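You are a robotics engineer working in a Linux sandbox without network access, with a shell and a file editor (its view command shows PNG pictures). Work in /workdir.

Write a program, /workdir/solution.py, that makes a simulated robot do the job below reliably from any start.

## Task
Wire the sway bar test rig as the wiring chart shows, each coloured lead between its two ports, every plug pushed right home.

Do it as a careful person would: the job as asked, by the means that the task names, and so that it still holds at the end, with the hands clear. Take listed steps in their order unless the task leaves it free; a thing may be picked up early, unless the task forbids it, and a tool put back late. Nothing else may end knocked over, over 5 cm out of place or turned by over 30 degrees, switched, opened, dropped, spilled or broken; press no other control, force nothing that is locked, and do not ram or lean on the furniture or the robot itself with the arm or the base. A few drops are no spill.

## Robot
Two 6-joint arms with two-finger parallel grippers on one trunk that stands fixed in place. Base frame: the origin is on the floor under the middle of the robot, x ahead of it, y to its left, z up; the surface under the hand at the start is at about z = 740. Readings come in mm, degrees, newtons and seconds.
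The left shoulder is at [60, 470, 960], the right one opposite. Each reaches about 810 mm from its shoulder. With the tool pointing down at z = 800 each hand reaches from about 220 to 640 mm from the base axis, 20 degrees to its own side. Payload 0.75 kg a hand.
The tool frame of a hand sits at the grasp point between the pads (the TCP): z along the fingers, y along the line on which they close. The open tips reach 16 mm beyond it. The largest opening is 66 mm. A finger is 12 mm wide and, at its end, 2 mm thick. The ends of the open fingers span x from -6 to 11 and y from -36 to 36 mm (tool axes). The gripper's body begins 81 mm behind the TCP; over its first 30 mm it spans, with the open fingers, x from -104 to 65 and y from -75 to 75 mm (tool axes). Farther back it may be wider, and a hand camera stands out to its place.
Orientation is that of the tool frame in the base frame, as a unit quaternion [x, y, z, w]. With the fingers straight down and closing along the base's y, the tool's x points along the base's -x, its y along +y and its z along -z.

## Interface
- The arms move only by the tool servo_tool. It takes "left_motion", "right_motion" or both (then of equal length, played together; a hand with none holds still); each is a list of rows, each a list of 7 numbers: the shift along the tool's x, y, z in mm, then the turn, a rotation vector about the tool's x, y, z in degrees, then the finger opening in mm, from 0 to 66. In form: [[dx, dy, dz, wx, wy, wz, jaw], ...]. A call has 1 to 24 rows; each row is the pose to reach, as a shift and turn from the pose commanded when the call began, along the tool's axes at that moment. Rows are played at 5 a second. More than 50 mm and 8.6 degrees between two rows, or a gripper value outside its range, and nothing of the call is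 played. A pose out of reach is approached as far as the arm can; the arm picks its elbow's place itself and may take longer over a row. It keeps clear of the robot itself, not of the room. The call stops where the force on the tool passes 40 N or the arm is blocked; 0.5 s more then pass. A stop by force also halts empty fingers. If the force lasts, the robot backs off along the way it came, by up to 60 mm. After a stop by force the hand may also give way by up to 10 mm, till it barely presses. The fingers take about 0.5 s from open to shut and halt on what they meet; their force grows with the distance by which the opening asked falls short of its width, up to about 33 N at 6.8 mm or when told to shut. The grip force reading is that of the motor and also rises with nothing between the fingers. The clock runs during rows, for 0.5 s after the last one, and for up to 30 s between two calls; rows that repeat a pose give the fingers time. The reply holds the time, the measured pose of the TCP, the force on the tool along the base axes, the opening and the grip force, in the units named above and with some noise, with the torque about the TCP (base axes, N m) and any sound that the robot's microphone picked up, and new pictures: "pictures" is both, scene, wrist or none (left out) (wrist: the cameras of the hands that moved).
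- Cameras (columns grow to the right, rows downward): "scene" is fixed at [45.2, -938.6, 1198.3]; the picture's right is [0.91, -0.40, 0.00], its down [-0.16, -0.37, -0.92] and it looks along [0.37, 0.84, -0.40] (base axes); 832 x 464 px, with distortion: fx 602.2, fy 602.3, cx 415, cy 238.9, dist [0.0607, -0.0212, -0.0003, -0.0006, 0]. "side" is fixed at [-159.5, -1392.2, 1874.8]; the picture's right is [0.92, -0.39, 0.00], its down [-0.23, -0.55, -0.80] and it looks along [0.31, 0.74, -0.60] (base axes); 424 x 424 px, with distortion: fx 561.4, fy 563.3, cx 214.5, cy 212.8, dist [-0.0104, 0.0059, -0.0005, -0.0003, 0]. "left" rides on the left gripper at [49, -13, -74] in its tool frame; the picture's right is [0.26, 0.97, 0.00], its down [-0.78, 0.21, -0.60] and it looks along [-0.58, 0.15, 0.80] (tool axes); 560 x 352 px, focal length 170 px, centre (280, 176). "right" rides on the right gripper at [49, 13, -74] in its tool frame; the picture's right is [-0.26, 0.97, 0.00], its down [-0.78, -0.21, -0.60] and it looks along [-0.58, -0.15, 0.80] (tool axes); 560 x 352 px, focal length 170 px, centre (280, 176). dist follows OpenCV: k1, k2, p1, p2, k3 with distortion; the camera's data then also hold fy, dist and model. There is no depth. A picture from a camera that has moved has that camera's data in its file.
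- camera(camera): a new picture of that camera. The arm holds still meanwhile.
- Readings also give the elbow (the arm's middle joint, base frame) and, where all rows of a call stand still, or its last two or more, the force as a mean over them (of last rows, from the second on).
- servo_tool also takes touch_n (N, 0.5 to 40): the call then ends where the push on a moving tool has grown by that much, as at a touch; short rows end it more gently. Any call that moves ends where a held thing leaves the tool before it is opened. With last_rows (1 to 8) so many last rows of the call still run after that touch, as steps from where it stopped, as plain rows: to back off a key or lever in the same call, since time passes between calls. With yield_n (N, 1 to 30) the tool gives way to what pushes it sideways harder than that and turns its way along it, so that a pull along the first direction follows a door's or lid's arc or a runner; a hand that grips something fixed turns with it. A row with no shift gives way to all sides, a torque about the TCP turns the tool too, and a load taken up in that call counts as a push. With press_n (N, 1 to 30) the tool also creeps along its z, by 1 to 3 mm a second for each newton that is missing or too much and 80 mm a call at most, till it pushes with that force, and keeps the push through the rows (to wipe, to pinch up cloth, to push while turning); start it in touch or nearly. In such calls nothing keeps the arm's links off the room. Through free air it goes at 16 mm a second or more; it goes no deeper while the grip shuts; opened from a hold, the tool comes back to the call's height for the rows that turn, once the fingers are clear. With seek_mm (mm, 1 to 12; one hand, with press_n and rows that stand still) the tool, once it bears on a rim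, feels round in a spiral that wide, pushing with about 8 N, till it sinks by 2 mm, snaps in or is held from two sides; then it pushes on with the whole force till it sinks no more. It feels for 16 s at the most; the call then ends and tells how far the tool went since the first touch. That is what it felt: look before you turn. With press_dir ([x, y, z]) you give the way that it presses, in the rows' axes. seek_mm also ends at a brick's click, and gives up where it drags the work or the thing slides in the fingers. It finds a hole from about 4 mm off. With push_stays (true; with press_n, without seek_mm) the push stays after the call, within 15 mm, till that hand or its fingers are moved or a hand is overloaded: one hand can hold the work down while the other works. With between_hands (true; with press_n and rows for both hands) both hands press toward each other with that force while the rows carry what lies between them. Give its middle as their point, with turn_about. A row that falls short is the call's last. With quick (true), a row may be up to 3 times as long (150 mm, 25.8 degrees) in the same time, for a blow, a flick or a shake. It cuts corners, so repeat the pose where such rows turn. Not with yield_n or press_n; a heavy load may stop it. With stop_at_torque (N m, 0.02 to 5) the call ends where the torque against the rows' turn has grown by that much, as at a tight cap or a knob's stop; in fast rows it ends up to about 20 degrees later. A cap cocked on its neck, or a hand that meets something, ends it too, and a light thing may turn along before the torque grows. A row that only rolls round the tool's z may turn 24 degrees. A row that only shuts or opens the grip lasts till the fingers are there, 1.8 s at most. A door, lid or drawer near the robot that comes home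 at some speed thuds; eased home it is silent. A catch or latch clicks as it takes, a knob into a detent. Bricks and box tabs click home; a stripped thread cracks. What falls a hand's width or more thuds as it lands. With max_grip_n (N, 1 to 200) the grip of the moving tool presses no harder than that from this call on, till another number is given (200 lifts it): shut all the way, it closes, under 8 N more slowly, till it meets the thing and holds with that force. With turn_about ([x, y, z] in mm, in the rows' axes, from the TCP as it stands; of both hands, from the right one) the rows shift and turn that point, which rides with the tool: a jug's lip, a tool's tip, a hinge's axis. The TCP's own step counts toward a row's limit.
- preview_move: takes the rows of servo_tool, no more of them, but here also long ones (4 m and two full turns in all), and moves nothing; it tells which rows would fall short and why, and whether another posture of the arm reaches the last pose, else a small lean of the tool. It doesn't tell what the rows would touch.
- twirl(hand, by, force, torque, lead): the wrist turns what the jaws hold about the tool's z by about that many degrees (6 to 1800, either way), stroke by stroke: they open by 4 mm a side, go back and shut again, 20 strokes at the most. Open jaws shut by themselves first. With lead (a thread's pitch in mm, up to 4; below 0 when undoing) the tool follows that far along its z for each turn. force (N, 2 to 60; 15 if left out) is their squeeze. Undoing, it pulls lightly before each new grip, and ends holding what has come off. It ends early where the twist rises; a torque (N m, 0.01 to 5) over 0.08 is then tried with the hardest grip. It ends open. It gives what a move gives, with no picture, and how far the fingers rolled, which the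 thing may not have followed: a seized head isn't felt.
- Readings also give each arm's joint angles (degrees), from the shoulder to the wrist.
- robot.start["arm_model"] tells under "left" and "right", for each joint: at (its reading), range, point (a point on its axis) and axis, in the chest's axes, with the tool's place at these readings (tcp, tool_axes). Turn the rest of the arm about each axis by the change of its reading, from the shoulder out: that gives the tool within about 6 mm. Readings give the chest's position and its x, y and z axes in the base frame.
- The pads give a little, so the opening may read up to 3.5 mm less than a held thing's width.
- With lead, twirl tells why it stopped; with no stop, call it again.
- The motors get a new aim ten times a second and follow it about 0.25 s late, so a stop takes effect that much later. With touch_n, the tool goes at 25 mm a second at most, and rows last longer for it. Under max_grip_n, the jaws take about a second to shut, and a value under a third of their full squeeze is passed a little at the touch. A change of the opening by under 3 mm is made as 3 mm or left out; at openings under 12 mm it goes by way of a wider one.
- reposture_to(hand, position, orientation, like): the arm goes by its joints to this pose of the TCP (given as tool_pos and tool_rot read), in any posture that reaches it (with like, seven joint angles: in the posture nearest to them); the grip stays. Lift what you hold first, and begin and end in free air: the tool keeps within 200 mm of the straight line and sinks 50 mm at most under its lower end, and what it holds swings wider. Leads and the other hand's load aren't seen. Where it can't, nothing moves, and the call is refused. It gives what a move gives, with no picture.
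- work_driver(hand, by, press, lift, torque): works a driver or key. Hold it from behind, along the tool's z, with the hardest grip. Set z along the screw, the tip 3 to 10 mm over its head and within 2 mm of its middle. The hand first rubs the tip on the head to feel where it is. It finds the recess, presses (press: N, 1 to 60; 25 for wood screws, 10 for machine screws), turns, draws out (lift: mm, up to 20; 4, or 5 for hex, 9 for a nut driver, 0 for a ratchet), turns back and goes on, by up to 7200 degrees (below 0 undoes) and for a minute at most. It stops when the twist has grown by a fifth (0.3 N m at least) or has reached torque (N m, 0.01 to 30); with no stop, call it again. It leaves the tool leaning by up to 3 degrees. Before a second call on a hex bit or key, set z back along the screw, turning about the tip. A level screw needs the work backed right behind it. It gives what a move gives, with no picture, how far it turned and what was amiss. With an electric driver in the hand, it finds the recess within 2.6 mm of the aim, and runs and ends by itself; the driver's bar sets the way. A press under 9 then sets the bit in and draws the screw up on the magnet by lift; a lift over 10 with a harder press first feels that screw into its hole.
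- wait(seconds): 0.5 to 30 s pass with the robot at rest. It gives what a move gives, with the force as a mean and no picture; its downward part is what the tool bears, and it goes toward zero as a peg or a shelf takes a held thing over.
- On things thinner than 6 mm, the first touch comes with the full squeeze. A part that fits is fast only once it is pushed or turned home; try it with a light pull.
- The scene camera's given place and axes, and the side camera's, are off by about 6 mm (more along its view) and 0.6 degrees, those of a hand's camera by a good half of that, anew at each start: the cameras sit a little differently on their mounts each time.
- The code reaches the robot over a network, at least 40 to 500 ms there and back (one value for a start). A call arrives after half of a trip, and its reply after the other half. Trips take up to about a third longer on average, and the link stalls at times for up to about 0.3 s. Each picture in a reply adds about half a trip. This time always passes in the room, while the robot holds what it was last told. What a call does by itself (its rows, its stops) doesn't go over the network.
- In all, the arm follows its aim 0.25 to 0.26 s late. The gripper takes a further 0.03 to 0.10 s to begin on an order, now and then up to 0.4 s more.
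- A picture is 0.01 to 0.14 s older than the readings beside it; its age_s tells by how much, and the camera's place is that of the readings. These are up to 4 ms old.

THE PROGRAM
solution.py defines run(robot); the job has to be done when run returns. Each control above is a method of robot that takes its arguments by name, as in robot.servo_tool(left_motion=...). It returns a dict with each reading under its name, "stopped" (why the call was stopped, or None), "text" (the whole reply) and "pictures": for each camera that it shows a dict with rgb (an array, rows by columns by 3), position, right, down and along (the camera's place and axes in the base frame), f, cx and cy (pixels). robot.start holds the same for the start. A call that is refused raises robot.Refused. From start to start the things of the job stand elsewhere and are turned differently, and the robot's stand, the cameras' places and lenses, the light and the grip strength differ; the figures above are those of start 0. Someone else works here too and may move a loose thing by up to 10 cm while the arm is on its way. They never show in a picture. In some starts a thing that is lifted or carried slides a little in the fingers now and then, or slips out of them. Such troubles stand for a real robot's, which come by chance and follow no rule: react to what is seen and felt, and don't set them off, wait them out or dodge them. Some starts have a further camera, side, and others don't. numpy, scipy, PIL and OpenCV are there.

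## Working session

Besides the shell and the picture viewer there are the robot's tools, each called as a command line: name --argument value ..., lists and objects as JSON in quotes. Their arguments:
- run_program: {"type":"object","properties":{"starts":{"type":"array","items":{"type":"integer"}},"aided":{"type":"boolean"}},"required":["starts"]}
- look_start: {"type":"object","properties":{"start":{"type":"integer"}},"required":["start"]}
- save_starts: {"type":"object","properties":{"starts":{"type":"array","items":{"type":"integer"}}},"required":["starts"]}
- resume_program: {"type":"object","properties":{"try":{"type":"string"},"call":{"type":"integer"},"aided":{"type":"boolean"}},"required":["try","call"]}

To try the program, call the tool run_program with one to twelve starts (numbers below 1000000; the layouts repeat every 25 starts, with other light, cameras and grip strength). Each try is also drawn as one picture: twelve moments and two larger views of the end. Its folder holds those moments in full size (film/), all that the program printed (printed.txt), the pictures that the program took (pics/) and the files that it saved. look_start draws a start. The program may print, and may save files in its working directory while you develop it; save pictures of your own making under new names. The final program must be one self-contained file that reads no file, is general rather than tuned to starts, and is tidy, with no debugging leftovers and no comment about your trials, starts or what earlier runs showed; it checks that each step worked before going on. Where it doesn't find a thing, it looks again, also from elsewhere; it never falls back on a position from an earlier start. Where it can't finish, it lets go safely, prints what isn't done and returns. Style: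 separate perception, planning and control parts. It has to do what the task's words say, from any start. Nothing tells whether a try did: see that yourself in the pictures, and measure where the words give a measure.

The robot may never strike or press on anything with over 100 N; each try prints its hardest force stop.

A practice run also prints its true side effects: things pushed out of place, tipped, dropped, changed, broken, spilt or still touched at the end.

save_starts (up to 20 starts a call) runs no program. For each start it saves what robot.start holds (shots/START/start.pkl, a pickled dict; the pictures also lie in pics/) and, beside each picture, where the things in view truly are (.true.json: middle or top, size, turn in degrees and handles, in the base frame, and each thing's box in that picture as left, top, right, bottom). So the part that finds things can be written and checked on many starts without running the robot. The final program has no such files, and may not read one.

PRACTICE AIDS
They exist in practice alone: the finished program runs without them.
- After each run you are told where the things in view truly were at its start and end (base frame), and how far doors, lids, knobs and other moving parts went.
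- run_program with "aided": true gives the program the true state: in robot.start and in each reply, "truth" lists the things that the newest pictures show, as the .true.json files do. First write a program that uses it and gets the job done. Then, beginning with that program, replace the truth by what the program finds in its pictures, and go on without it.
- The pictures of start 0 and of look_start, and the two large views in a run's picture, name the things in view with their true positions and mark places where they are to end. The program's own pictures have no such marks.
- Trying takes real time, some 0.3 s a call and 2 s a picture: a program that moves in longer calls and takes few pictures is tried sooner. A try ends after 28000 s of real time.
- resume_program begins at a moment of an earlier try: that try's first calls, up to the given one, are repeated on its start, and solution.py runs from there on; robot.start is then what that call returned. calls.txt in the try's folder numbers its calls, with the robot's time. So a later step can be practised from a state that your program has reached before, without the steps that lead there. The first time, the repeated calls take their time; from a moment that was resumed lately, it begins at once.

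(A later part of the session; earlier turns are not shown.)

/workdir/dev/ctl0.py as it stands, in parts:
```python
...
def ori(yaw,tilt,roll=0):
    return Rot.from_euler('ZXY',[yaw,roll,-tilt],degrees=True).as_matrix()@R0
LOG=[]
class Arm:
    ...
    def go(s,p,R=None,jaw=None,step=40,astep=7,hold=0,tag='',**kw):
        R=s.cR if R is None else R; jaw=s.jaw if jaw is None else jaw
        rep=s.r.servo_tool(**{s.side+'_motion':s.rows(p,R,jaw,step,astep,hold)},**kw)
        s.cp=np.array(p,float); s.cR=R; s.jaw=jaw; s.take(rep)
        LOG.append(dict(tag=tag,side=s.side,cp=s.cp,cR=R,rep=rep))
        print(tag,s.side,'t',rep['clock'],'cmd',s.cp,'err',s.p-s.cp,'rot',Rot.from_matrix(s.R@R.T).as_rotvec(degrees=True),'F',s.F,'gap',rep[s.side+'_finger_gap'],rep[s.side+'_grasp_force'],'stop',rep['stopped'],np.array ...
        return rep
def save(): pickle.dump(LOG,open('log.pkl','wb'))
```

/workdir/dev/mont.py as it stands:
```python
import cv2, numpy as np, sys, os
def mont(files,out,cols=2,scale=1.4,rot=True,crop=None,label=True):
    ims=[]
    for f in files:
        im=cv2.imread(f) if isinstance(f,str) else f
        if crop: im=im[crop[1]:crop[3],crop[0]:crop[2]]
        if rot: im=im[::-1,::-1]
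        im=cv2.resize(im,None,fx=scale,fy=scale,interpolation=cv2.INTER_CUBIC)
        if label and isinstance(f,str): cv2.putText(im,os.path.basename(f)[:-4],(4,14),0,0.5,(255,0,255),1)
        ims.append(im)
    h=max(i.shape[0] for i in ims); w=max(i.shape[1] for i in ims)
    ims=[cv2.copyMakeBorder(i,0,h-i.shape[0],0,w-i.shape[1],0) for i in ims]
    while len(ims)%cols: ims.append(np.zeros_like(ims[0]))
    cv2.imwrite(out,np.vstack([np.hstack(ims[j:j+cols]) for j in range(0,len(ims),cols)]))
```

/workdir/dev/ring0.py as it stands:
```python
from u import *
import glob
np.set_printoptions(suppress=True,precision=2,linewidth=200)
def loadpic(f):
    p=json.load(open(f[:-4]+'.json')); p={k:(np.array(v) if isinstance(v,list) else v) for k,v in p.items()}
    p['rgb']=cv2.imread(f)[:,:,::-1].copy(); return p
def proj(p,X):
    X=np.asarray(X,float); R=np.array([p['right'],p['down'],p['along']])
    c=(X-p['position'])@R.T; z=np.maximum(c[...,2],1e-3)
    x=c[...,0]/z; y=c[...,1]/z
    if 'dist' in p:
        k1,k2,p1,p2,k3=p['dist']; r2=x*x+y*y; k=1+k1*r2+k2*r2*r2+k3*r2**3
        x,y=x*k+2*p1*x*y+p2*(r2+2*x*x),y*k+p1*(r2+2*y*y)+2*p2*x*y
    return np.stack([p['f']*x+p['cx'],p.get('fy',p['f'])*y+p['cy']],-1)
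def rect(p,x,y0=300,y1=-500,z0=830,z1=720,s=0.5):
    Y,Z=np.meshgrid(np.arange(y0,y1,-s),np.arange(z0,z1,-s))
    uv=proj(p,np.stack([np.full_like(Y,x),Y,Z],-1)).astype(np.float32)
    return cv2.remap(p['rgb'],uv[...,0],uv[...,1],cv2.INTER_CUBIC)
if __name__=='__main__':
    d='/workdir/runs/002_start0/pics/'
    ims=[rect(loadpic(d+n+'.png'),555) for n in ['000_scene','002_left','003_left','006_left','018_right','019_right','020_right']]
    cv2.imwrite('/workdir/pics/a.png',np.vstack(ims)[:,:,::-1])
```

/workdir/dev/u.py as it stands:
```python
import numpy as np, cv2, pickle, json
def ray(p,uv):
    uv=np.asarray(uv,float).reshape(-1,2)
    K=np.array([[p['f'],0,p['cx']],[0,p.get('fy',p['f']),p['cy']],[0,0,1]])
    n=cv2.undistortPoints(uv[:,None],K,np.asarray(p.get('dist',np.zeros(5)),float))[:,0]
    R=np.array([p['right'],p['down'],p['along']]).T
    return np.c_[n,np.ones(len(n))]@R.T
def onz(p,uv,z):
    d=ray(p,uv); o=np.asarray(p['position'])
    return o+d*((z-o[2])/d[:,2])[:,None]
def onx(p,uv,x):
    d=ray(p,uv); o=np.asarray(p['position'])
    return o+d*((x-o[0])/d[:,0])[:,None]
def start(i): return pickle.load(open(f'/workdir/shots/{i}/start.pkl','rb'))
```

View /workdir/pics/a.png

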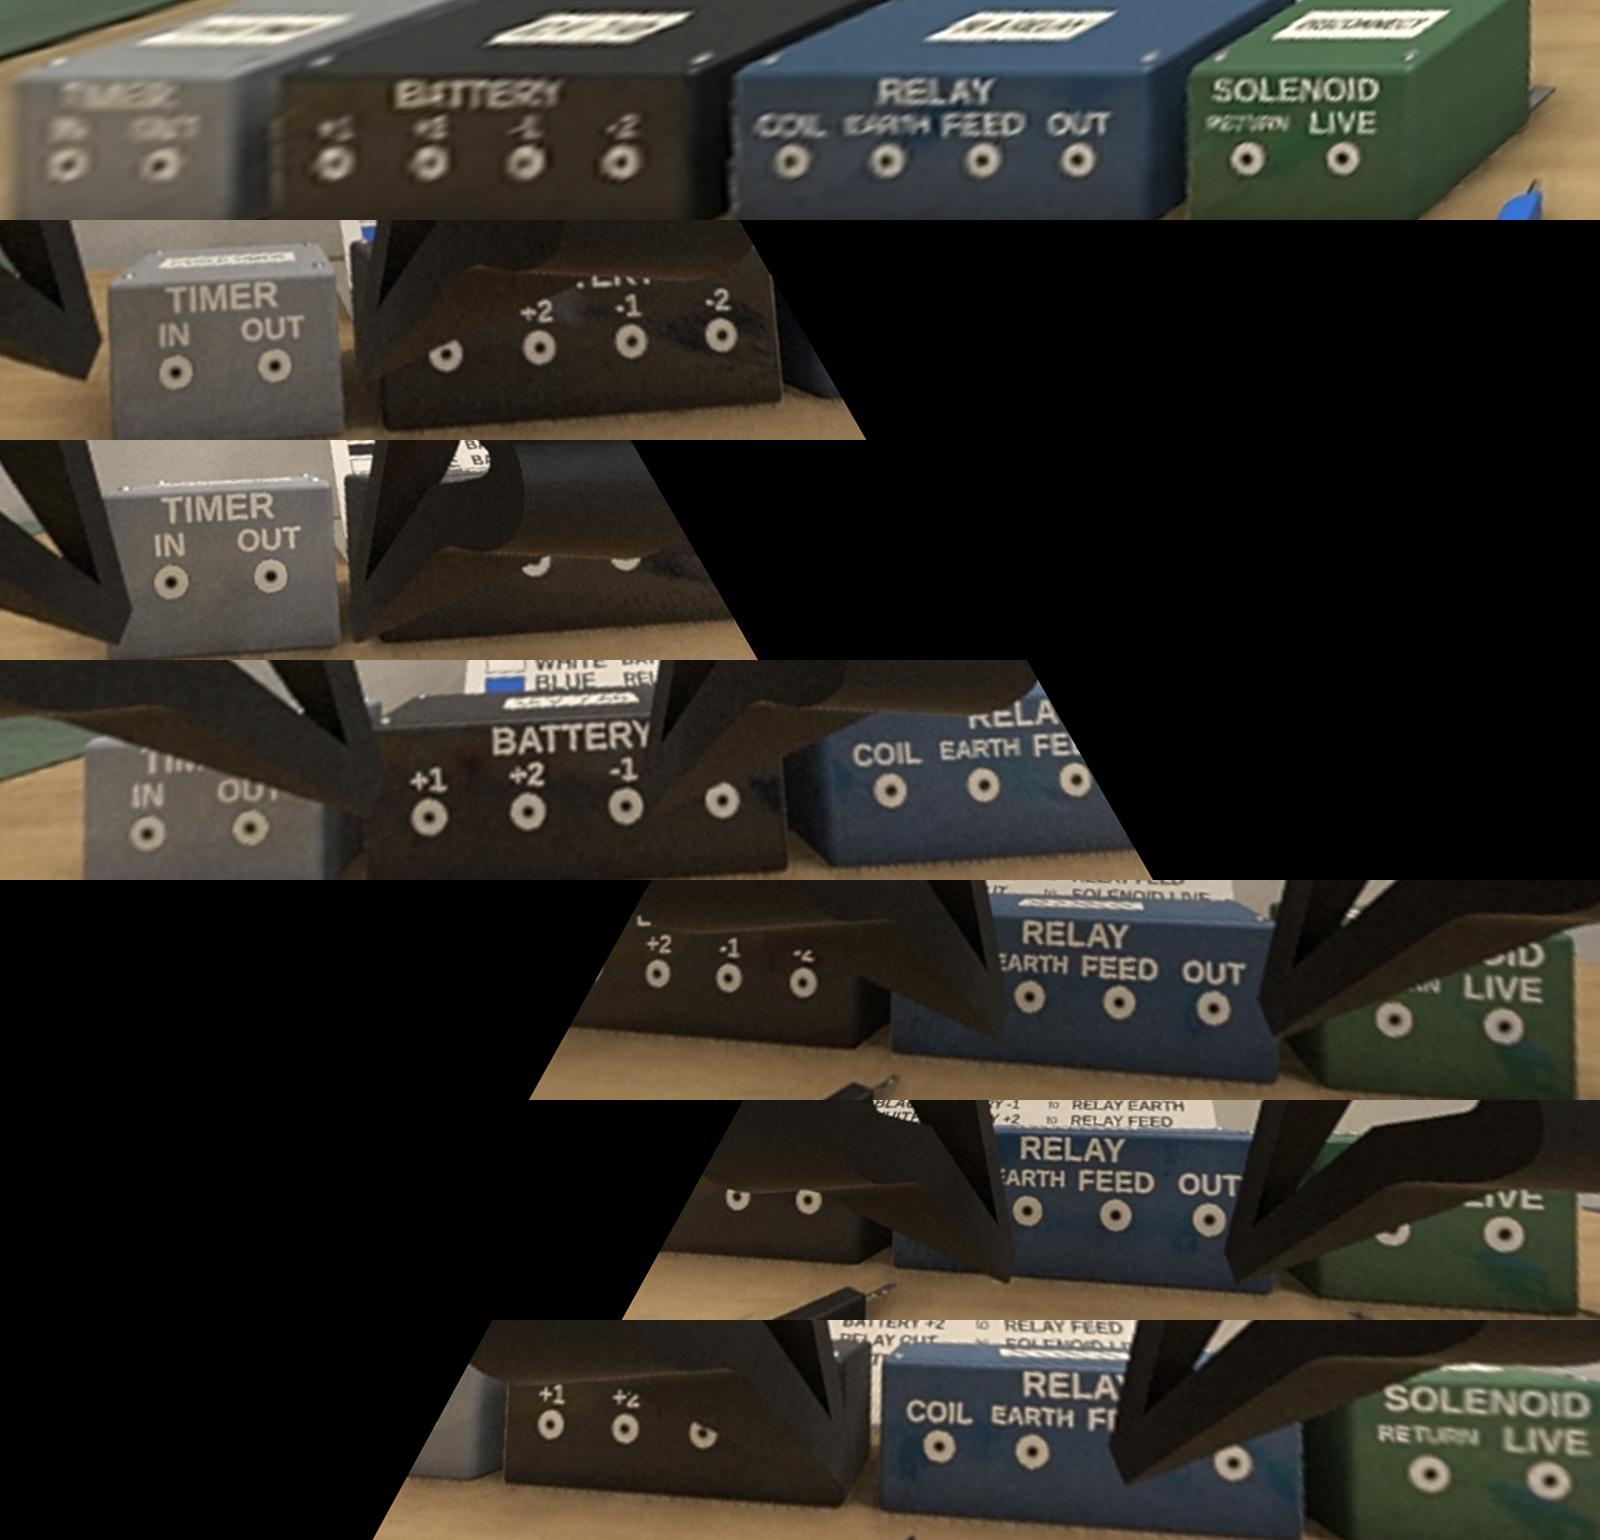

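```bash
cd /workdir/dev; python3 -c "
from ring0 import *
ims=[rect(start(i)['pictures']['scene'],540,y0=330,y1=-500,z0=815,z1=725,s=0.7) for i in range(12)]
cv2.imwrite('/workdir/pics/a.png',np.vstack(ims)[:,:,::-1])
"
```

```text
(no output)
```

View /workdir/pics/a.png

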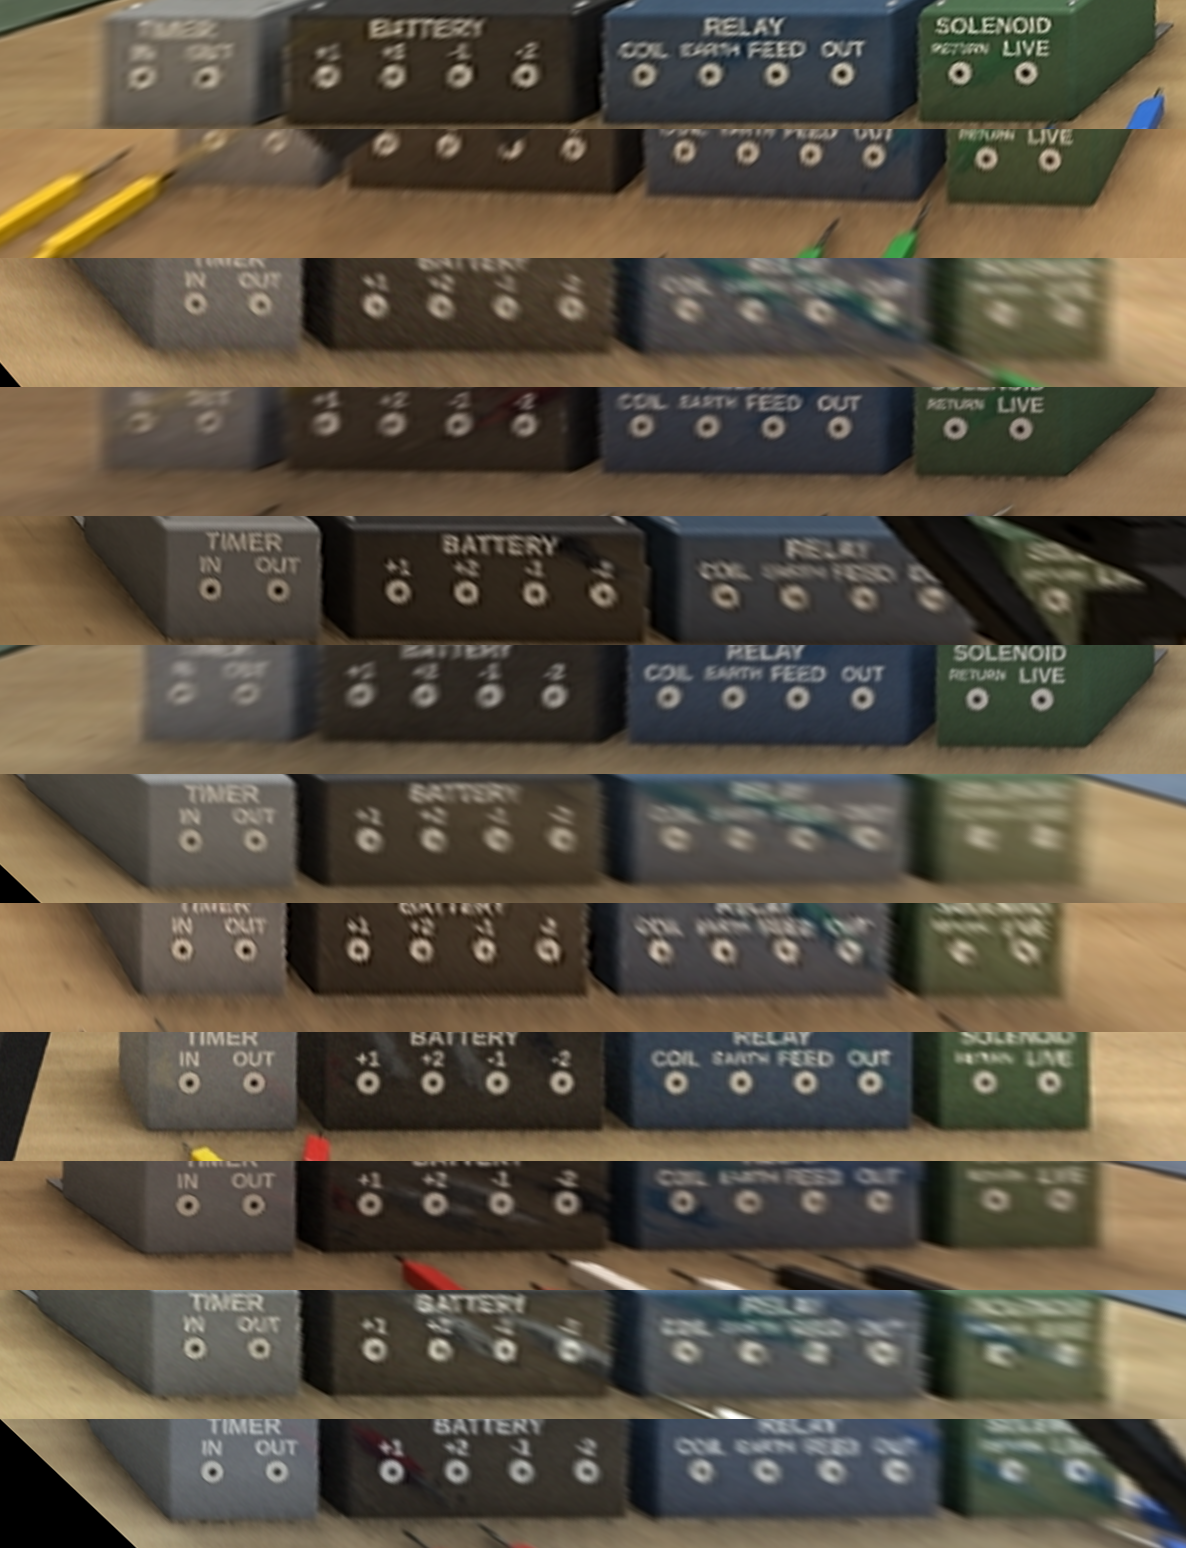

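```bash
cd /workdir; sed -i 's/^        print(tag,s.side/        if VERB: print(tag,s.side/; s/^LOG=\[\]/LOG=[]; VERB=True/' dev/ctl0.py; cat dev/ctl0.py > solution.py; cat >> solution.py <<'E'
def run(robot):
    global VERB
    VERB=False
    rng=np.random.default_rng(1)
    L=Arm(robot,'left'); R=Arm(robot,'right')
    LOG.append(dict(tag='start',rep=robot.start))
    R.go([330,-400,980],ori(0,20))
    for A,sg in ((L,1),(R,-1)):
        A.go([380,sg*150,920],ori(0,25),pictures='wrist',hold=1)
        for k in range(24):
            y=rng.uniform(20,220) if sg>0 else rng.uniform(-420,-20)
            x=rng.uniform(400,470); z=rng.uniform(810,890)
            roll=-sg*rng.uniform(0,30) if k%3==0 else 0
            A.go([x,y,z],ori(rng.uniform(-20,20)-sg*5,rng.uniform(18,30),roll),jaw=66 if k%2 else 14,pictures='wrist',hold=2)
        A.go([330,sg*400,980],ori(0,20))
    save()
E
```

```text
(no output)
```

run_program --starts '[0,1,2]'

```text
start 0: the program ran to its end; ended at 103 s after 53 calls; force stops 0; side effects: none; picture: runs/003_start0/film.png
truly, at the start (base frame, mm): red test lead middle [307.0, 10.0, 743.0]; red plug middle [414.0, 90.0, 747.0], turned -65.0 degrees; red plug middle [437.0, 38.0, 747.0], turned -65.0 degrees; yellow test lead middle [324.0, 208.0, 743.0]; yellow plug middle [450.0, 249.0, 747.0], turned -84.0 degrees; yellow plug middle [456.0, 193.0, 747.0], turned -84.0 degrees; black test lead middle [353.0, -103.0, 744.0]; black plug middle [489.0, -122.0, 747.0], turned -109.0 degrees; black plug middle [460.0, -171.0, 747.0], turned -108.0 degrees; white test lead middle [291.0, -89.0, 744.0]; white plug middle [405.0, -30.0, 747.0], turned -72.0 degrees; white plug middle [426.0, -79.0, 747.0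], turned -83.0 degrees; blue test lead middle [406.0, -517.0, 743.0]; blue plug middle [511.0, -435.0, 747.0], turned -64.0 degrees; blue plug middle [535.0, -486.0, 747.0], turned -64.0 degrees; green test lead middle [364.0, -349.0, 743.0]
truly, at the end (base frame, mm): red test lead middle [307.0, 10.0, 743.0]; red plug middle [414.0, 90.0, 747.0], turned -65.0 degrees; red plug middle [437.0, 38.0, 747.0], turned -65.0 degrees; yellow test lead middle [324.0, 208.0, 743.0]; yellow plug middle [450.0, 249.0, 747.0], turned -84.0 degrees; yellow plug middle [456.0, 193.0, 747.0], turned -84.0 degrees; black test lead middle [353.0, -103.0, 744.0]; black plug middle [489.0, -122.0, 747.0], turned -109.0 degrees; black plug middle [460.0, -171.0, 747.0], turned -108.0 degrees; white test lead middle [291.0, -89.0, 744.0]; white plug middle [405.0, -30.0, 747.0], turned -72.0 degrees; white plug middle [426.0, -79.0, 747.0], turned -83.0 degrees; blue test lead middle [406.0, -517.0, 743.0]; blue plug middle [511.0, -435.0, 747.0], turned -64.0 degrees; blue plug middle [535.0, -486.0, 747.0], turned -64.0 degrees; green test lead middle [364.0, -349.0, 743.0]

start 1: the program ran to its end; ended at 117 s after 53 calls; force stops 0; side effects: none; picture: runs/003_start1/film.png
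truly, at the start (base frame, mm): red test lead middle [291.0, 69.0, 743.0]; red plug middle [420.0, 103.0, 747.0], turned -87.0 degrees; red plug middle [422.0, 47.0, 747.0], turned -87.0 degrees; yellow test lead middle [395.0, 266.0, 743.0]; yellow plug middle [525.0, 293.0, 747.0], turned -90.0 degrees; yellow plug middle [525.0, 237.0, 747.0], turned -90.0 degrees; black test lead middle [354.0, -187.0, 743.0]; black plug middle [485.0, -165.0, 747.0], turned -93.0 degrees; black plug middle [483.0, -221.0, 747.0], turned -93.0 degrees; white test lead middle [292.0, -100.0, 743.0]; white plug middle [404.0, -29.0, 747.0], turned -70.0 degrees; white plug middle [423.0, -81.0, 747.0], turned -70.0 degrees; blue test lead middle [308.0, -380.0, 743.0]; blue plug middle [440.0, -385.0, 747.0], turned -104.0 degrees; blue plug middle [426.0, -439.0, 747.0], turned -104.0 degrees; green test lead middle [377.0, -309.0, 743.0]
truly, at the end (base frame, mm): red test lead middle [291.0, 69.0, 743.0]; red plug middle [420.0, 103.0, 747.0], turned -87.0 degrees; red plug middle [422.0, 47.0, 747.0], turned -87.0 degrees; yellow test lead middle [395.0, 266.0, 743.0]; yellow plug middle [525.0, 293.0, 747.0], turned -90.0 degrees; yellow plug middle [525.0, 237.0, 747.0], turned -90.0 degrees; black test lead middle [354.0, -187.0, 743.0]; black plug middle [485.0, -165.0, 747.0], turned -93.0 degrees; black plug middle [483.0, -221.0, 747.0], turned -93.0 degrees; white test lead middle [292.0, -100.0, 743.0]; white plug middle [404.0, -29.0, 747.0], turned -70.0 degrees; white plug middle [423.0, -81.0, 747.0], turned -70.0 degrees; blue test lead middle [308.0, -380.0, 743.0]; blue plug middle [440.0, -385.0, 747.0], turned -104.0 degrees; blue plug middle [426.0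, -439.0, 747.0], turned -104.0 degrees; green test lead middle [377.0, -309.0, 743.0]

start 2: the program ran to its end; ended at 108 s after 53 calls; force stops 0; side effects: none; picture: runs/003_start2/film.png
truly, at the start (base frame, mm): red test lead middle [320.0, 57.0, 744.0]; red plug middle [443.0, 119.0, 747.0], turned -74.0 degrees; red plug middle [447.0, 66.0, 747.0], turned -73.0 degrees; yellow test lead middle [333.0, 138.0, 743.0]; yellow plug middle [434.0, 223.0, 747.0], turned -61.0 degrees; yellow plug middle [462.0, 175.0, 747.0], turned -61.0 degrees; black test lead middle [345.0, -65.0, 744.0]; black plug middle [464.0, -121.0, 747.0], turned -127.0 degrees; black plug middle [432.0, -166.0, 747.0], turned -128.0 degrees; white test lead middle [295.0, -9.0, 744.0]; white plug middle [417.0, 11.0, 747.0], turned -94.0 degrees; white plug middle [431.0, -22.0, 747.0], turned -88.0 degrees; blue test lead middle [347.0, -435.0, 743.0]; blue plug middle [477.0, -410.0, 747.0], turned -91.0 degrees; blue plug middle [476.0, -466.0, 747.0], turned -91.0 degrees; green test lead middle [384.0, -318.0, 743.0]
truly, at the end (base frame, mm): red test lead middle [320.0, 57.0, 744.0]; red plug middle [443.0, 119.0, 747.0], turned -74.0 degrees; red plug middle [447.0, 66.0, 747.0], turned -73.0 degrees; yellow test lead middle [333.0, 138.0, 743.0]; yellow plug middle [434.0, 223.0, 747.0], turned -61.0 degrees; yellow plug middle [462.0, 175.0, 747.0], turned -61.0 degrees; black test lead middle [345.0, -65.0, 744.0]; black plug middle [464.0, -121.0, 747.0], turned -127.0 degrees; black plug middle [432.0, -166.0, 747.0], turned -128.0 degrees; white test lead middle [295.0, -9.0, 744.0]; white plug middle [417.0, 11.0, 747.0],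 turned -94.0 degrees; white plug middle [431.0, -22.0, 747.0], turned -88.0 degrees; blue test lead middle [347.0, -435.0, 743.0]; blue plug middle [477.0, -410.0, 747.0], turned -91.0 degrees; blue plug middle [476.0, -466.0, 747.0], turned -91.0 degrees; green test lead middle [384.0, -318.0, 743.0]
```

```bash
cd /workdir/dev; cat > cal0.py <<'E'
from ring0 import *
from scipy.spatial.transform import Rotation as Rot
from scipy.optimize import least_squares
from scipy import ndimage as ndi
import itertools, sys
OFF=300-np.array([0,45,125,170,215,260,340,385,430,475,555,600.])
def ringtpl(s,blur):
    n=int(12/s); y,x=np.mgrid[-n:n+1,-n:n+1]*s; r=np.hypot(x,y)
    t=np.clip((8-r)/s+.5,0,1)*np.clip((r-2.7)/s+.5,0,1)
    return cv2.GaussianBlur(t.astype(np.float32),(0,0),blur/s)
def rings(p,x=555,s=0.7,thr=0.72):
    y0,z0=380,860
    im=rect(p,x,y0,-550,z0,690,s).astype(np.float32).min(2)
    t=ringtpl(s,0.9); n=t.shape[0]//2
    best=None
    sc=cv2.matchTemplate(im,t,cv2.TM_CCOEFF_NORMED)
    mx=ndi.maximum_filter(sc,15); out=[]
    for i,j in zip(*np.nonzero((sc==mx)&(sc>thr))):
        if i==0 or j==0 or i==sc.shape[0]-1 or j==sc.shape[1]-1: continue
        if im[i:i+2*n+1,j:j+2*n+1].std()<10: continue
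        a,b,c=sc[i-1:i+2,j]; di=.5*(a-c)/(a-2*b+c); a,b,c=sc[i,j-1:j+2]; dj=.5*(a-c)/(a-2*b+c)
        X=np.array([x,y0-(j+n+dj)*s,z0-(i+n+di)*s]); uv=proj(p,X)
        if 8<uv[0]<p['rgb'].shape[1]-8 and 8<uv[1]<p['rgb'].shape[0]-8: out.append((*uv,X[1],X[2],sc[i,j]))
    return np.array(out).reshape(-1,5)
def twists(model,q,chest):
    R=np.eye(3); t=np.zeros(3); out=[]
    for k in (0,1,3,4,5,6):
        a=R@np.array(model['axis'][k]); pt=R@np.array(model['point'][k])+t
        out.append((a,pt+chest))
        D=Rot.from_rotvec(a*np.radians(q[k]-model['at'][k])).as_matrix()
        R=D@R; t=D@(t-pt)+pt
    return out
if __name__=='__main__':
  for run in sys.argv[1:]:
    log=pickle.load(open(f'/workdir/runs/{run}/log.pkl','rb')); st=log[0]['rep']
    print(run,'scene',rings(st['pictures']['scene'],thr=0.6)[:,2:].round(1).tolist())
    for e in log[1:]:
        if e['rep'].get('pictures'):
            p=e['rep']['pictures'][e['side']]; e['rings']=rings(p)
    for e in log[2:8]+log[28:34]: print(sorted([tuple(r) for r in e['rings'][:,2:].round(2).tolist()],reverse=True))
    pickle.dump(log,open(f'/workdir/runs/{run}/log2.pkl','wb'))
E
python3 cal0.py 003_start0 003_start1 003_start2 | cut -c1-260
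```

```text
003_start0 scene [[76.6, 783.5, 0.6], [95.0, 783.1, 0.7], [-323.6, 750.9, 1.0], [-371.3, 751.0, 1.0], [-143.5, 750.0, 0.9], [-191.3, 750.0, 0.9], [-238.8, 750.3, 0.9], [-10.6, 749.2, 1.0], [-95.6, 749.5, 0.9], [132.7, 748.5, 0.9], [85.0, 748.7, 1.0], [37.2, 74
[(204.83, 739.62, 0.9), (155.27, 743.24, 0.9), (20.78, 753.55, 0.96), (-26.8, 756.93, 0.96), (-73.67, 760.59, 0.97), (-155.95, 766.74, 0.95), (-201.48, 770.3, 0.96)]
[(83.07, 776.24, 0.97), (-2.11, 782.83, 0.94), (-42.52, 785.95, 0.92), (-111.05, 790.94, 0.85), (-147.82, 794.28, 0.88), (-217.86, 799.14, 0.74), (-276.59, 804.46, 0.77)]
[(203.02, 761.02, 0.87), (155.39, 764.66, 0.87), (73.12, 771.36, 0.97)]
[(206.56, 746.76, 0.87), (23.07, 761.44, 0.97), (-23.75, 765.08, 0.96), (-69.81, 768.8, 0.96), (-150.1, 775.12, 0.96), (-194.33, 778.81, 0.97), (-238.02, 781.85, 0.94), (-280.97, 785.46, 0.92)]
[(81.49, 754.02, 0.95), (32.74, 757.56, 0.96), (-145.6, 769.85, 0.96), (-191.19, 773.11, 0.96), (-236.19, 776.02, 0.89)]
[(212.79, 739.0, 0.82), (161.03, 743.26, 0.83), (71.03, 750.71, 0.93), (21.47, 754.72, 0.94), (-27.39, 758.81, 0.95), (-75.54, 762.75, 0.96)]
[(158.32, 770.75, 0.77), (119.06, 767.74, 0.81), (46.68, 762.12, 0.96), (4.24, 758.8, 0.96), (-39.4, 755.56, 0.98), (-84.48, 752.06, 0.97), (-168.05, 745.51, 0.94), (-217.07, 741.87, 0.9), (-267.51, 737.8, 0.9), (-319.81, 733.78, 0.86), (-417.19, 726.16, 0.83)
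[(27.48, 801.98, 0.85), (-8.19, 798.21, 0.88), (-44.85, 794.62, 0.89), (-82.64, 790.87, 0.93), (-236.5, 775.08, 0.91), (-362.4, 762.21, 0.92), (-410.31, 757.9, 0.95)]
[(-32.46, 762.79, 0.97), (-77.02, 759.38, 0.97), (-161.16, 752.76, 0.93), (-211.56, 748.85, 0.9), (-264.27, 744.61, 0.84), (-319.51, 740.33, 0.77)]
[(32.89, 774.43, 0.86), (-5.75, 771.74, 0.91), (-45.76, 768.95, 0.93), (-87.3, 766.03, 0.96), (-259.47, 753.83, 0.92), (-460.75, 739.69, 0.83)]
[(44.23, 787.46, 0.88), (6.59, 783.79, 0.91), (-32.42, 780.11, 0.93), (-148.34, 769.03, 0.95), (-193.29, 764.92, 0.96), (-239.97, 760.22, 0.93)]
[(-170.82, 748.58, 0.9), (-223.36, 745.8, 0.87), (-277.87, 742.69, 0.81), (-334.5, 739.56, 0.76)]
003_start1 scene [[36.1, 815.3, 0.6], [53.8, 814.8, 0.6], [213.4, 785.8, 0.8], [169.1, 784.3, 0.8], [89.2, 782.8, 0.9], [43.9, 781.5, 0.9], [-1.4, 779.6, 0.7], [-46.9, 779.4, 0.9], [-127.3, 777.3, 0.9], [-173.0, 776.5, 1.0], [-218.7, 775.1, 0.9], [-264.4, 774.
[(212.43, 750.72, 0.94), (163.46, 748.34, 0.9), (153.39, 812.97, 0.73), (74.74, 743.49, 0.89), (23.93, 740.91, 0.89), (-27.5, 738.23, 0.89), (-79.67, 735.52, 0.87), (-173.77, 730.87, 0.86), (-228.07, 727.96, 0.81)]
[(74.42, 773.39, 0.93), (-26.77, 772.62, 0.93), (-78.25, 772.03, 0.9), (-171.67, 771.19, 0.86), (-225.4, 771.04, 0.82), (-280.24, 770.3, 0.8), (-335.97, 769.87, 0.78), (-436.97, 768.76, 0.79), (-495.74, 768.35, 0.78)]
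[(208.89, 764.48, 0.88), (159.86, 762.87, 0.92), (71.33, 759.97, 0.92)]
[(212.89, 759.36, 0.92), (24.84, 751.23, 0.9), (-26.69, 748.96, 0.9), (-78.99, 746.71, 0.87), (-173.83, 742.73, 0.84), (-228.06, 740.32, 0.81), (-283.44, 738.0, 0.79), (-299.73, 757.1, 0.73), (-339.39, 735.89, 0.76)]
[(84.4, 762.74, 0.95), (35.8, 760.78, 0.94), (-13.46, 758.81, 0.93), (-155.38, 752.98, 0.89), (-207.9, 750.93, 0.87), (-260.84, 748.33, 0.77)]
[(220.76, 752.73, 0.89), (170.72, 749.91, 0.87), (78.99, 744.88, 0.86), (25.64, 741.86, 0.85), (-28.83, 738.91, 0.82), (-84.7, 735.74, 0.79)]
[(204.49, 780.34, 0.83), (161.2, 777.22, 0.86), (82.56, 771.71, 0.97), (37.4, 768.64, 0.96), (-8.07, 764.32, 0.78), (-139.99, 756.34, 0.95), (-189.0, 753.03, 0.95), (-238.44, 749.24, 0.92), (-380.99, 739.51, 0.93), (-433.69, 735.83, 0.9)]
[(127.76, 780.94, 0.74), (58.81, 778.31, 0.92), (18.97, 776.76, 0.95), (-21.73, 774.85, 0.96), (-63.5, 773.3, 0.97), (-230.3, 766.26, 0.95), (-268.3, 783.46, 0.78)]
[(-6.18, 765.58, 0.97), (-53.83, 762.46, 0.97), (-141.42, 756.69, 0.92), (-192.53, 753.24, 0.9), (-244.83, 749.7, 0.87), (-298.54, 746.14, 0.83)]
[(33.17, 776.59, 0.96), (-11.05, 773.95, 0.97), (-56.13, 771.27, 0.98), (-283.47, 757.76, 0.74)]
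[(182.63, 784.65, 0.73), (144.0, 782.3, 0.78), (72.76, 778.38, 0.96), (31.26, 776.04, 0.97), (-11.48, 773.64, 0.97), (-136.06, 766.77, 0.96), (-183.52, 764.28, 0.93), (-232.21, 761.34, 0.92), (-273.41, 778.35, 0.78)]
[(-13.55, 762.57, 0.97), (-152.89, 754.55, 0.9), (-205.31, 751.6, 0.88), (-258.85, 748.6, 0.84), (-313.74, 745.59, 0.81)]
003_start2 scene [[3.9, 793.9, 0.7], [-35.0, 793.9, 0.7], [-56.4, 794.0, 0.6], [-239.4, 792.0, 0.7], [-276.4, 791.8, 0.7], [172.6, 762.7, 0.9], [125.3, 762.0, 0.9], [41.3, 761.3, 0.9], [-6.3, 760.5, 0.9], [-54.0, 760.0, 0.9], [-101.7, 759.6, 0.9], [-186.9, 758
[(215.97, 750.8, 0.95), (168.08, 750.87, 0.93), (159.89, 813.74, 0.73), (83.34, 750.83, 0.93), (35.47, 750.91, 0.93), (-12.15, 750.93, 0.94), (-59.72, 750.97, 0.93), (-144.03, 751.0, 0.94), (-191.09, 751.21, 0.93), (-238.66, 750.97, 0.88)]
[(76.33, 771.38, 0.87), (-17.53, 773.85, 0.96), (-63.81, 775.05, 0.95), (-145.94, 776.82, 0.93), (-191.97, 778.19, 0.89), (-237.84, 778.88, 0.85), (-283.4, 780.3, 0.82), (-364.67, 782.37, 0.87), (-410.2, 783.25, 0.81)]
[(209.06, 762.6, 0.85), (161.92, 762.91, 0.91), (78.85, 763.67, 0.96)]
[(213.59, 757.69, 0.91), (33.46, 758.45, 0.95), (-2.47, 793.2, 0.73), (-13.96, 758.6, 0.94), (-61.19, 759.01, 0.95), (-144.92, 759.28, 0.94), (-191.61, 759.65, 0.91), (-238.75, 759.61, 0.87), (-285.54, 760.03, 0.85)]
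[(219.53, 761.97, 0.76), (87.42, 762.21, 0.97), (40.23, 762.21, 0.96), (-6.38, 762.06, 0.94), (-137.41, 762.01, 0.96), (-184.2, 762.19, 0.97), (-231.05, 761.87, 0.91)]
[(219.59, 753.58, 0.9), (170.45, 753.59, 0.9), (83.27, 754.01, 0.93), (34.27, 754.23, 0.95), (-14.67, 754.38, 0.94), (-63.62, 754.58, 0.94)]
[(240.66, 747.88, 0.77), (188.68, 749.55, 0.78), (97.33, 752.6, 0.93), (46.81, 754.06, 0.94), (-3.35, 755.65, 0.95), (-140.39, 760.25, 0.92), (-188.77, 761.69, 0.93), (-236.93, 763.31, 0.93), (-284.07, 764.75, 0.91), (-367.97, 767.63, 0.95), (-414.49, 769.03, 
[(268.15, 762.36, 0.8), (215.17, 763.12, 0.77), (121.44, 764.56, 0.92), (69.37, 765.53, 0.92), (17.73, 766.35, 0.93), (-33.44, 767.2, 0.94), (-122.71, 767.99, 0.85), (-406.79, 772.83, 0.87)]
[(-5.1, 761.99, 0.93), (-55.69, 763.39, 0.94), (-144.06, 766.01, 0.91), (-192.98, 767.44, 0.93), (-241.22, 768.79, 0.92), (-288.91, 770.18, 0.92)]
[(6.09, 761.43, 0.93), (-44.8, 762.56, 0.93), (-280.41, 767.73, 0.88)]
[(263.51, 759.49, 0.74), (209.24, 760.5, 0.75), (113.97, 762.46, 0.92), (61.27, 763.48, 0.92), (9.19, 764.44, 0.91), (-42.42, 765.47, 0.93), (-132.65, 767.16, 0.91), (-182.82, 768.12, 0.89), (-232.4, 769.09, 0.91)]
[(-12.85, 766.96, 0.94), (-147.72, 770.17, 0.93), (-195.15, 771.38, 0.93), (-242.07, 772.36, 0.94), (-288.37, 773.56, 0.92)]
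```

```bash
cd /workdir/dev; cat > cal1.py <<'E'
from cal0 import *
NOM=OFF-95
def assoc(r,ycam):
    if len(r)<3: return []
    best=[]
    for a,b in itertools.combinations(range(len(r)),2):
        if abs(r[a,2]-r[b,2])<30: continue
        k=(r[b,3]-r[a,3])/(r[b,2]-r[a,2])
        if abs(k)>0.16: continue
        inl=np.nonzero(abs(r[:,3]-r[a,3]-k*(r[:,2]-r[a,2]))<1.5)[0]
        if len(inl)>len(best): best=inl
    if len(best)<3: return []
    r=r[best]; r=r[np.argsort(-r[:,2])]; y=r[:,2]-ycam; out=None
    for c in itertools.combinations(range(12),len(r)):
        u=NOM[list(c)]-ycam
        A=np.c_[u,np.ones(len(u)),-u*y]; A=np.vstack([A,[0,0,300]]); 
        s=np.linalg.lstsq(A,np.r_[y,0],rcond=None)[0]
        res=y-(s[0]*u+s[1])/(1+s[2]*u)
        cost=(res**2).sum()+((s[0]-1)/.1)**2+(s[1]/12)**2+(s[2]/4e-4)**2
        if out is None or cost<out[0]: out=(cost,c)
    return [(k,r[i,:2]) for i,k in enumerate(out[1])] if out[0]<25 else []
def load(run):
    log=pickle.load(open(f'/workdir/runs/{run}/log2.pkl','rb')); st=log[0]['rep']; V=[]
    for e in log[1:]:
        if 'rings' not in e: continue
        s=e['side']; rep=e['rep']; p=rep['pictures'][s]
        m=assoc(e['rings'],p['position'][1])
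        if not m: continue
        V.append(dict(side=s,p=p,k=np.array([a for a,b in m]),uv=np.array([b for a,b in m]),q=np.array(rep[s+'_joint angles']),
          tw=twists(st['arm_model'][s],rep[s+'_joint angles'],np.array(rep['chest position'])),tp=np.array(rep[s+'_tool_pos']),tR=Rot.from_quat(rep[s+'_tool_rot']).as_matrix(),F=np.array(rep[s+'_ft_force']),e=e))
    return V
def sockets(rig,off=OFF):
    c,s=np.cos(np.radians(rig[2])),np.sin(np.radians(rig[2]))
    return np.c_[rig[0]-s*off,rig[1]+c*off,np.full(12,rig[3])]
def truepose(v,a):
    # a: 6 joints, 3 tool rot, 3 tool shift, 2 gravity, 3 base rot, 3 base shift
    R=np.eye(3); t=np.zeros(3); dq=a[:6].copy()
    for j,g in ((1,a[12]),(2,a[13])):
        ax,pt=v['tw'][j]; dq[j]+=g*np.cross(v['tp']-pt,[0,0,-1])@ax/500
    for (ax,pt),d in zip(v['tw'],dq):
        D=Rot.from_rotvec(ax*np.radians(d)).as_matrix(); t=R@(pt-D@pt)+t; R=R@D
    B=Rot.from_rotvec(a[14:17],degrees=True).as_matrix(); t=B@(t-v['tw'][1][1])+v['tw'][1][1]+a[17:20]; R=B@R
    p=v['p']; C=np.array([p['right'],p['down'],p['along']]).T
    M=Rot.from_rotvec(v['tR']@a[6:9],degrees=True).as_matrix()
    pos=R@(p['position']+v['tR']@a[9:12])+t; C=R@M@C
    return dict(p,position=pos,right=C[:,0],down=C[:,1],along=C[:,2]),R@v['tp']+t,R
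def fit(V,sig,free_geom=False):
    n=20
    def res(x):
        rig=x[:4]; off=OFF if not free_geom else 300-np.cumsum([0,45,x[4],45,45,45,x[4],45,45,45,x[4],45])
        S=sockets(rig,off-off.mean()); out=[]
        for v in V:
            a=x[5:5+n] if v['side']=='left' else x[5+n:]
            out.append((proj(truepose(v,a*sig)[0],S[v['k']])-v['uv']).ravel()/0.2)
        return np.r_[np.concatenate(out),x[5:],(x[4]-80)/5,(x[3]-772)/5]
    x=np.r_[550,-95,0,772,80,np.zeros(2*n)]
    r=least_squares(res,x,loss='soft_l1',max_nfev=40)
    e=r.fun[:-2*n-2]*.2
    print(' rms',np.sqrt((e**2).mean()).round(3),'med',np.median(abs(e)).round(3),'rig',r.x[:5])
    print('  L',r.x[5:5+n]*sig); print('  R',r.x[5+n:]*sig)
    return r.x
if __name__=='__main__':
  for run in sys.argv[1:]:
    V=load(run); print(run,len(V))
    e=1e-6
    fit(V,np.array([3]*6+[.4]*3+[3]*3+[e,e]+[e]*6),True)
    fit(V,np.array([e]*6+[4]*3+[6]*3+[e,e]+[e]*6),True)
    sig=np.array([3]*6+[4]*3+[6]*3+[2,2]+[1]*3+[3]*3)
    x=fit(V,sig,True)
E
python3 cal1.py 003_start0 003_start1 003_start2 | cut -c1-260
```

```text
003_start0 49
 rms 3.344 med 0.125 rig [544.12 -94.43   0.77 779.    80.29]
  L [ 0.48  0.16 -0.42 -3.79  1.36  0.73 -0.36 -0.22 -0.08  2.88 -2.77 -6.6  -0.   -0.    0.   -0.    0.    0.   -0.   -0.  ]
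  R [ 2.07 -0.14 -0.25 -3.84 -1.88 -0.74  0.03 -0.29 -0.27  4.88  1.5  -3.28 -0.   -0.    0.    0.   -0.   -0.    0.    0.  ]
 rms 5.841 med 2.084 rig [ 529.93 -116.23   -0.75  772.72   79.42]
  L [ -0.    -0.    -0.    -0.    -0.     0.    -1.31   3.71   3.45  -9.35 -16.5  -11.81  -0.    -0.    -0.     0.     0.     0.     0.    -0.  ]
  R [-0.    0.   -0.   -0.   -0.   -0.   -0.7  -2.21 -4.86 20.66 -7.25 -7.41 -0.   -0.   -0.    0.   -0.    0.    0.    0.  ]
 rms 3.329 med 0.089 rig [542.51 -94.53   0.65 774.24  80.01]
  L [ 0.37  0.3  -0.21 -3.7   1.36  0.54 -0.11 -0.21 -0.17  2.82 -0.95 -6.01  0.02  0.01 -0.05  0.12 -0.04  0.07 -3.02 -0.15]
  R [ 1.69 -0.54 -0.07 -3.81 -1.83  3.15 -0.04 -0.33 -4.22  5.85 -2.95 -3.73  0.12 -0.11 -0.13  0.69  0.17 -0.07  3.02 -0.6 ]
003_start1 50
 rms 0.248 med 0.104 rig [ 537.77 -102.7    -0.45  775.1    79.97]
  L [ 1.58  0.21 -0.18 -3.12 -0.92  5.26 -0.01  0.12  0.03 -1.58  0.61  3.   -0.    0.   -0.    0.    0.   -0.   -0.    0.  ]
  R [-0.1  -0.    0.28 -0.83  0.61 -2.13 -0.18 -0.47  0.01  0.33  0.57 -3.01 -0.    0.   -0.   -0.   -0.    0.   -0.    0.  ]
 rms 3.208 med 1.273 rig [540.86 -89.44   0.82 768.37  82.06]
  L [-0.   -0.    0.    0.   -0.    0.    0.07  2.   -2.75 -7.17  0.7  -1.57 -0.   -0.    0.    0.    0.    0.   -0.   -0.  ]
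  R [-0.   -0.    0.   -0.    0.   -0.    0.14  0.36 -3.88 -0.81  3.    3.58 -0.    0.    0.    0.   -0.   -0.   -0.    0.  ]
 rms 0.232 med 0.087 rig [ 538.08 -101.88   -0.39  773.17   79.9 ]
  L [ 1.29 -0.07 -0.34 -3.1  -0.9   4.67  0.03  0.08 -0.44 -1.67  0.77  3.37 -0.06  0.4   0.15  0.39 -0.13 -0.08 -1.09 -0.36]
  R [-0.12  0.13  0.28 -0.85  0.58 -5.29 -0.19 -0.41  3.14 -0.55  2.97 -2.38  0.04 -0.11  0.03  0.02 -0.01  0.08  1.09 -0.05]
003_start2 50
 rms 0.246 med 0.12 rig [ 542.64 -101.6    -0.14  774.65   80.06]
  L [ 1.05  0.83 -0.79 -2.91 -1.01  2.57 -0.22  0.08  0.02  4.45 -2.09 -5.42  0.    0.    0.   -0.   -0.    0.   -0.   -0.  ]
  R [ 0.03 -0.07 -0.14 -0.77 -0.04  1.97 -0.09 -0.15  0.08  0.6   0.55  6.25  0.   -0.    0.    0.   -0.    0.    0.    0.  ]
 rms 3.073 med 0.987 rig [538.01 -99.12   0.28 774.22  80.22]
  L [ 0.   -0.   -0.   -0.   -0.   -0.   -0.08  0.71 -0.05  1.27 -9.55 -9.72 -0.    0.    0.   -0.   -0.    0.   -0.    0.  ]
  R [ 0.    0.   -0.   -0.   -0.    0.    0.01 -0.01  1.1   0.38  3.98  3.71 -0.   -0.    0.    0.    0.   -0.    0.    0.  ]
 rms 0.193 med 0.088 rig [ 541.39 -101.45   -0.26  772.85   79.96]
  L [ 0.99  0.56 -0.33 -2.81 -1.09  4.32 -0.    0.19  1.77  4.78  0.83 -4.29  0.21 -0.16  0.07 -0.22 -0.1  -0.06 -1.6   0.25]
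  R [-0.08 -0.4  -0.03 -0.74  0.05  0.57 -0.02 -0.1   1.44 -0.42  1.71  4.26  0.15 -0.11  0.03  0.56 -0.01  0.06  1.6  -0.56]
```

```bash
cd /workdir/dev; python3 - <<'E'
from cal1 import *
V=load('003_start1'); e=1e-6
sig=np.array([3]*6+[.4]*3+[3]*3+[e,e]+[e]*6)
x=fit(V,sig)
print(repr((x[5:25]*sig)[:12].round(2).tolist()),repr((x[25:]*sig)[:12].round(2).tolist()),x[:4].round(2).tolist())
# FK check
from scipy.spatial.transform import Rotation as Rot
st=start(1)
for v in V[::6]:
    m=st['arm_model'][v['side']]; R=np.eye(3); t=np.zeros(3)
    for k in (0,1,3,4,5,6):
        a=R@np.array(m['axis'][k]); pt=R@np.array(m['point'][k])+t
        D=Rot.from_rotvec(a*np.radians(v['q'][k]-m['at'][k])).as_matrix(); R=D@R; t=D@(t-pt)+pt
    print(R@m['tcp']+t+[0,0,960]-v['tp'], Rot.from_matrix(R@np.array(m['tool_axes']).T@v['tR'].T).as_rotvec(degrees=True), v['tR'].T@(v['p']['position']-v['tp']))
E
python3 -c "
from mont import *
d='/workdir/runs/002_start0/pics/'
a=cv2.imread(d+'005_left.png')[::-1,::-1]; b=cv2.imread(d+'019_right.png')[::-1,::-1]; c=cv2.imread(d+'009_left.png')[::-1,::-1]
mont([a[190:330,0:200],b[170:310,320:520],b[212:352,60:260],c[190:330,120:320]],'/workdir/pics/a.png',scale=3.5,rot=False)
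"
```

```text
 rms 0.249 med 0.104 rig [ 537.83 -102.66   -0.44  775.12   80.  ]
  L [ 1.58  0.2  -0.18 -3.12 -0.92  5.26 -0.01  0.11  0.03 -1.57  0.62  2.99 -0.    0.   -0.   -0.   -0.    0.    0.   -0.  ]
  R [-0.1   0.    0.27 -0.83  0.61 -2.14 -0.18 -0.47  0.01  0.31  0.55 -3.03  0.   -0.   -0.    0.   -0.    0.   -0.    0.  ]
[1.58, 0.2, -0.18, -3.12, -0.92, 5.26, -0.01, 0.11, 0.03, -1.57, 0.62, 2.99] [-0.1, 0.0, 0.27, -0.83, 0.61, -2.14, -0.18, -0.47, 0.01, 0.31, 0.55, -3.03] [537.83, -102.66, -0.44, 775.12]
[ 0.2  -0.12  0.53] [-0.06 -0.06  0.  ] [ 48.76 -12.35 -73.86]
[-0.3  -0.26  0.21] [-0.05 -0.05  0.  ] [ 49.13 -12.51 -73.43]
[-0.07  0.73 -0.39] [ 0.01  0.09 -0.02] [ 48.98 -12.03 -73.88]
[-0.25 -0.34 -0.26] [ 0.06  0.04 -0.06] [ 48.9  -12.67 -73.45]
[-0.46 -0.32 -0.32] [0.11 0.01 0.01] [ 49.18 -12.76 -73.5 ]
[-0.12  0.2  -0.02] [ 0.02  0.08 -0.01] [ 48.9   13.68 -74.18]
[-0.18 -0.38  0.13] [ 0.14 -0.07 -0.11] [ 49.38  13.48 -74.43]
[-0.15  0.44  0.12] [ 0.14 -0.01  0.06] [ 49.21  13.39 -74.55]
[-0.19 -0.06 -0.05] [-0.03  0.03 -0.01] [ 48.73  13.43 -74.45]
```

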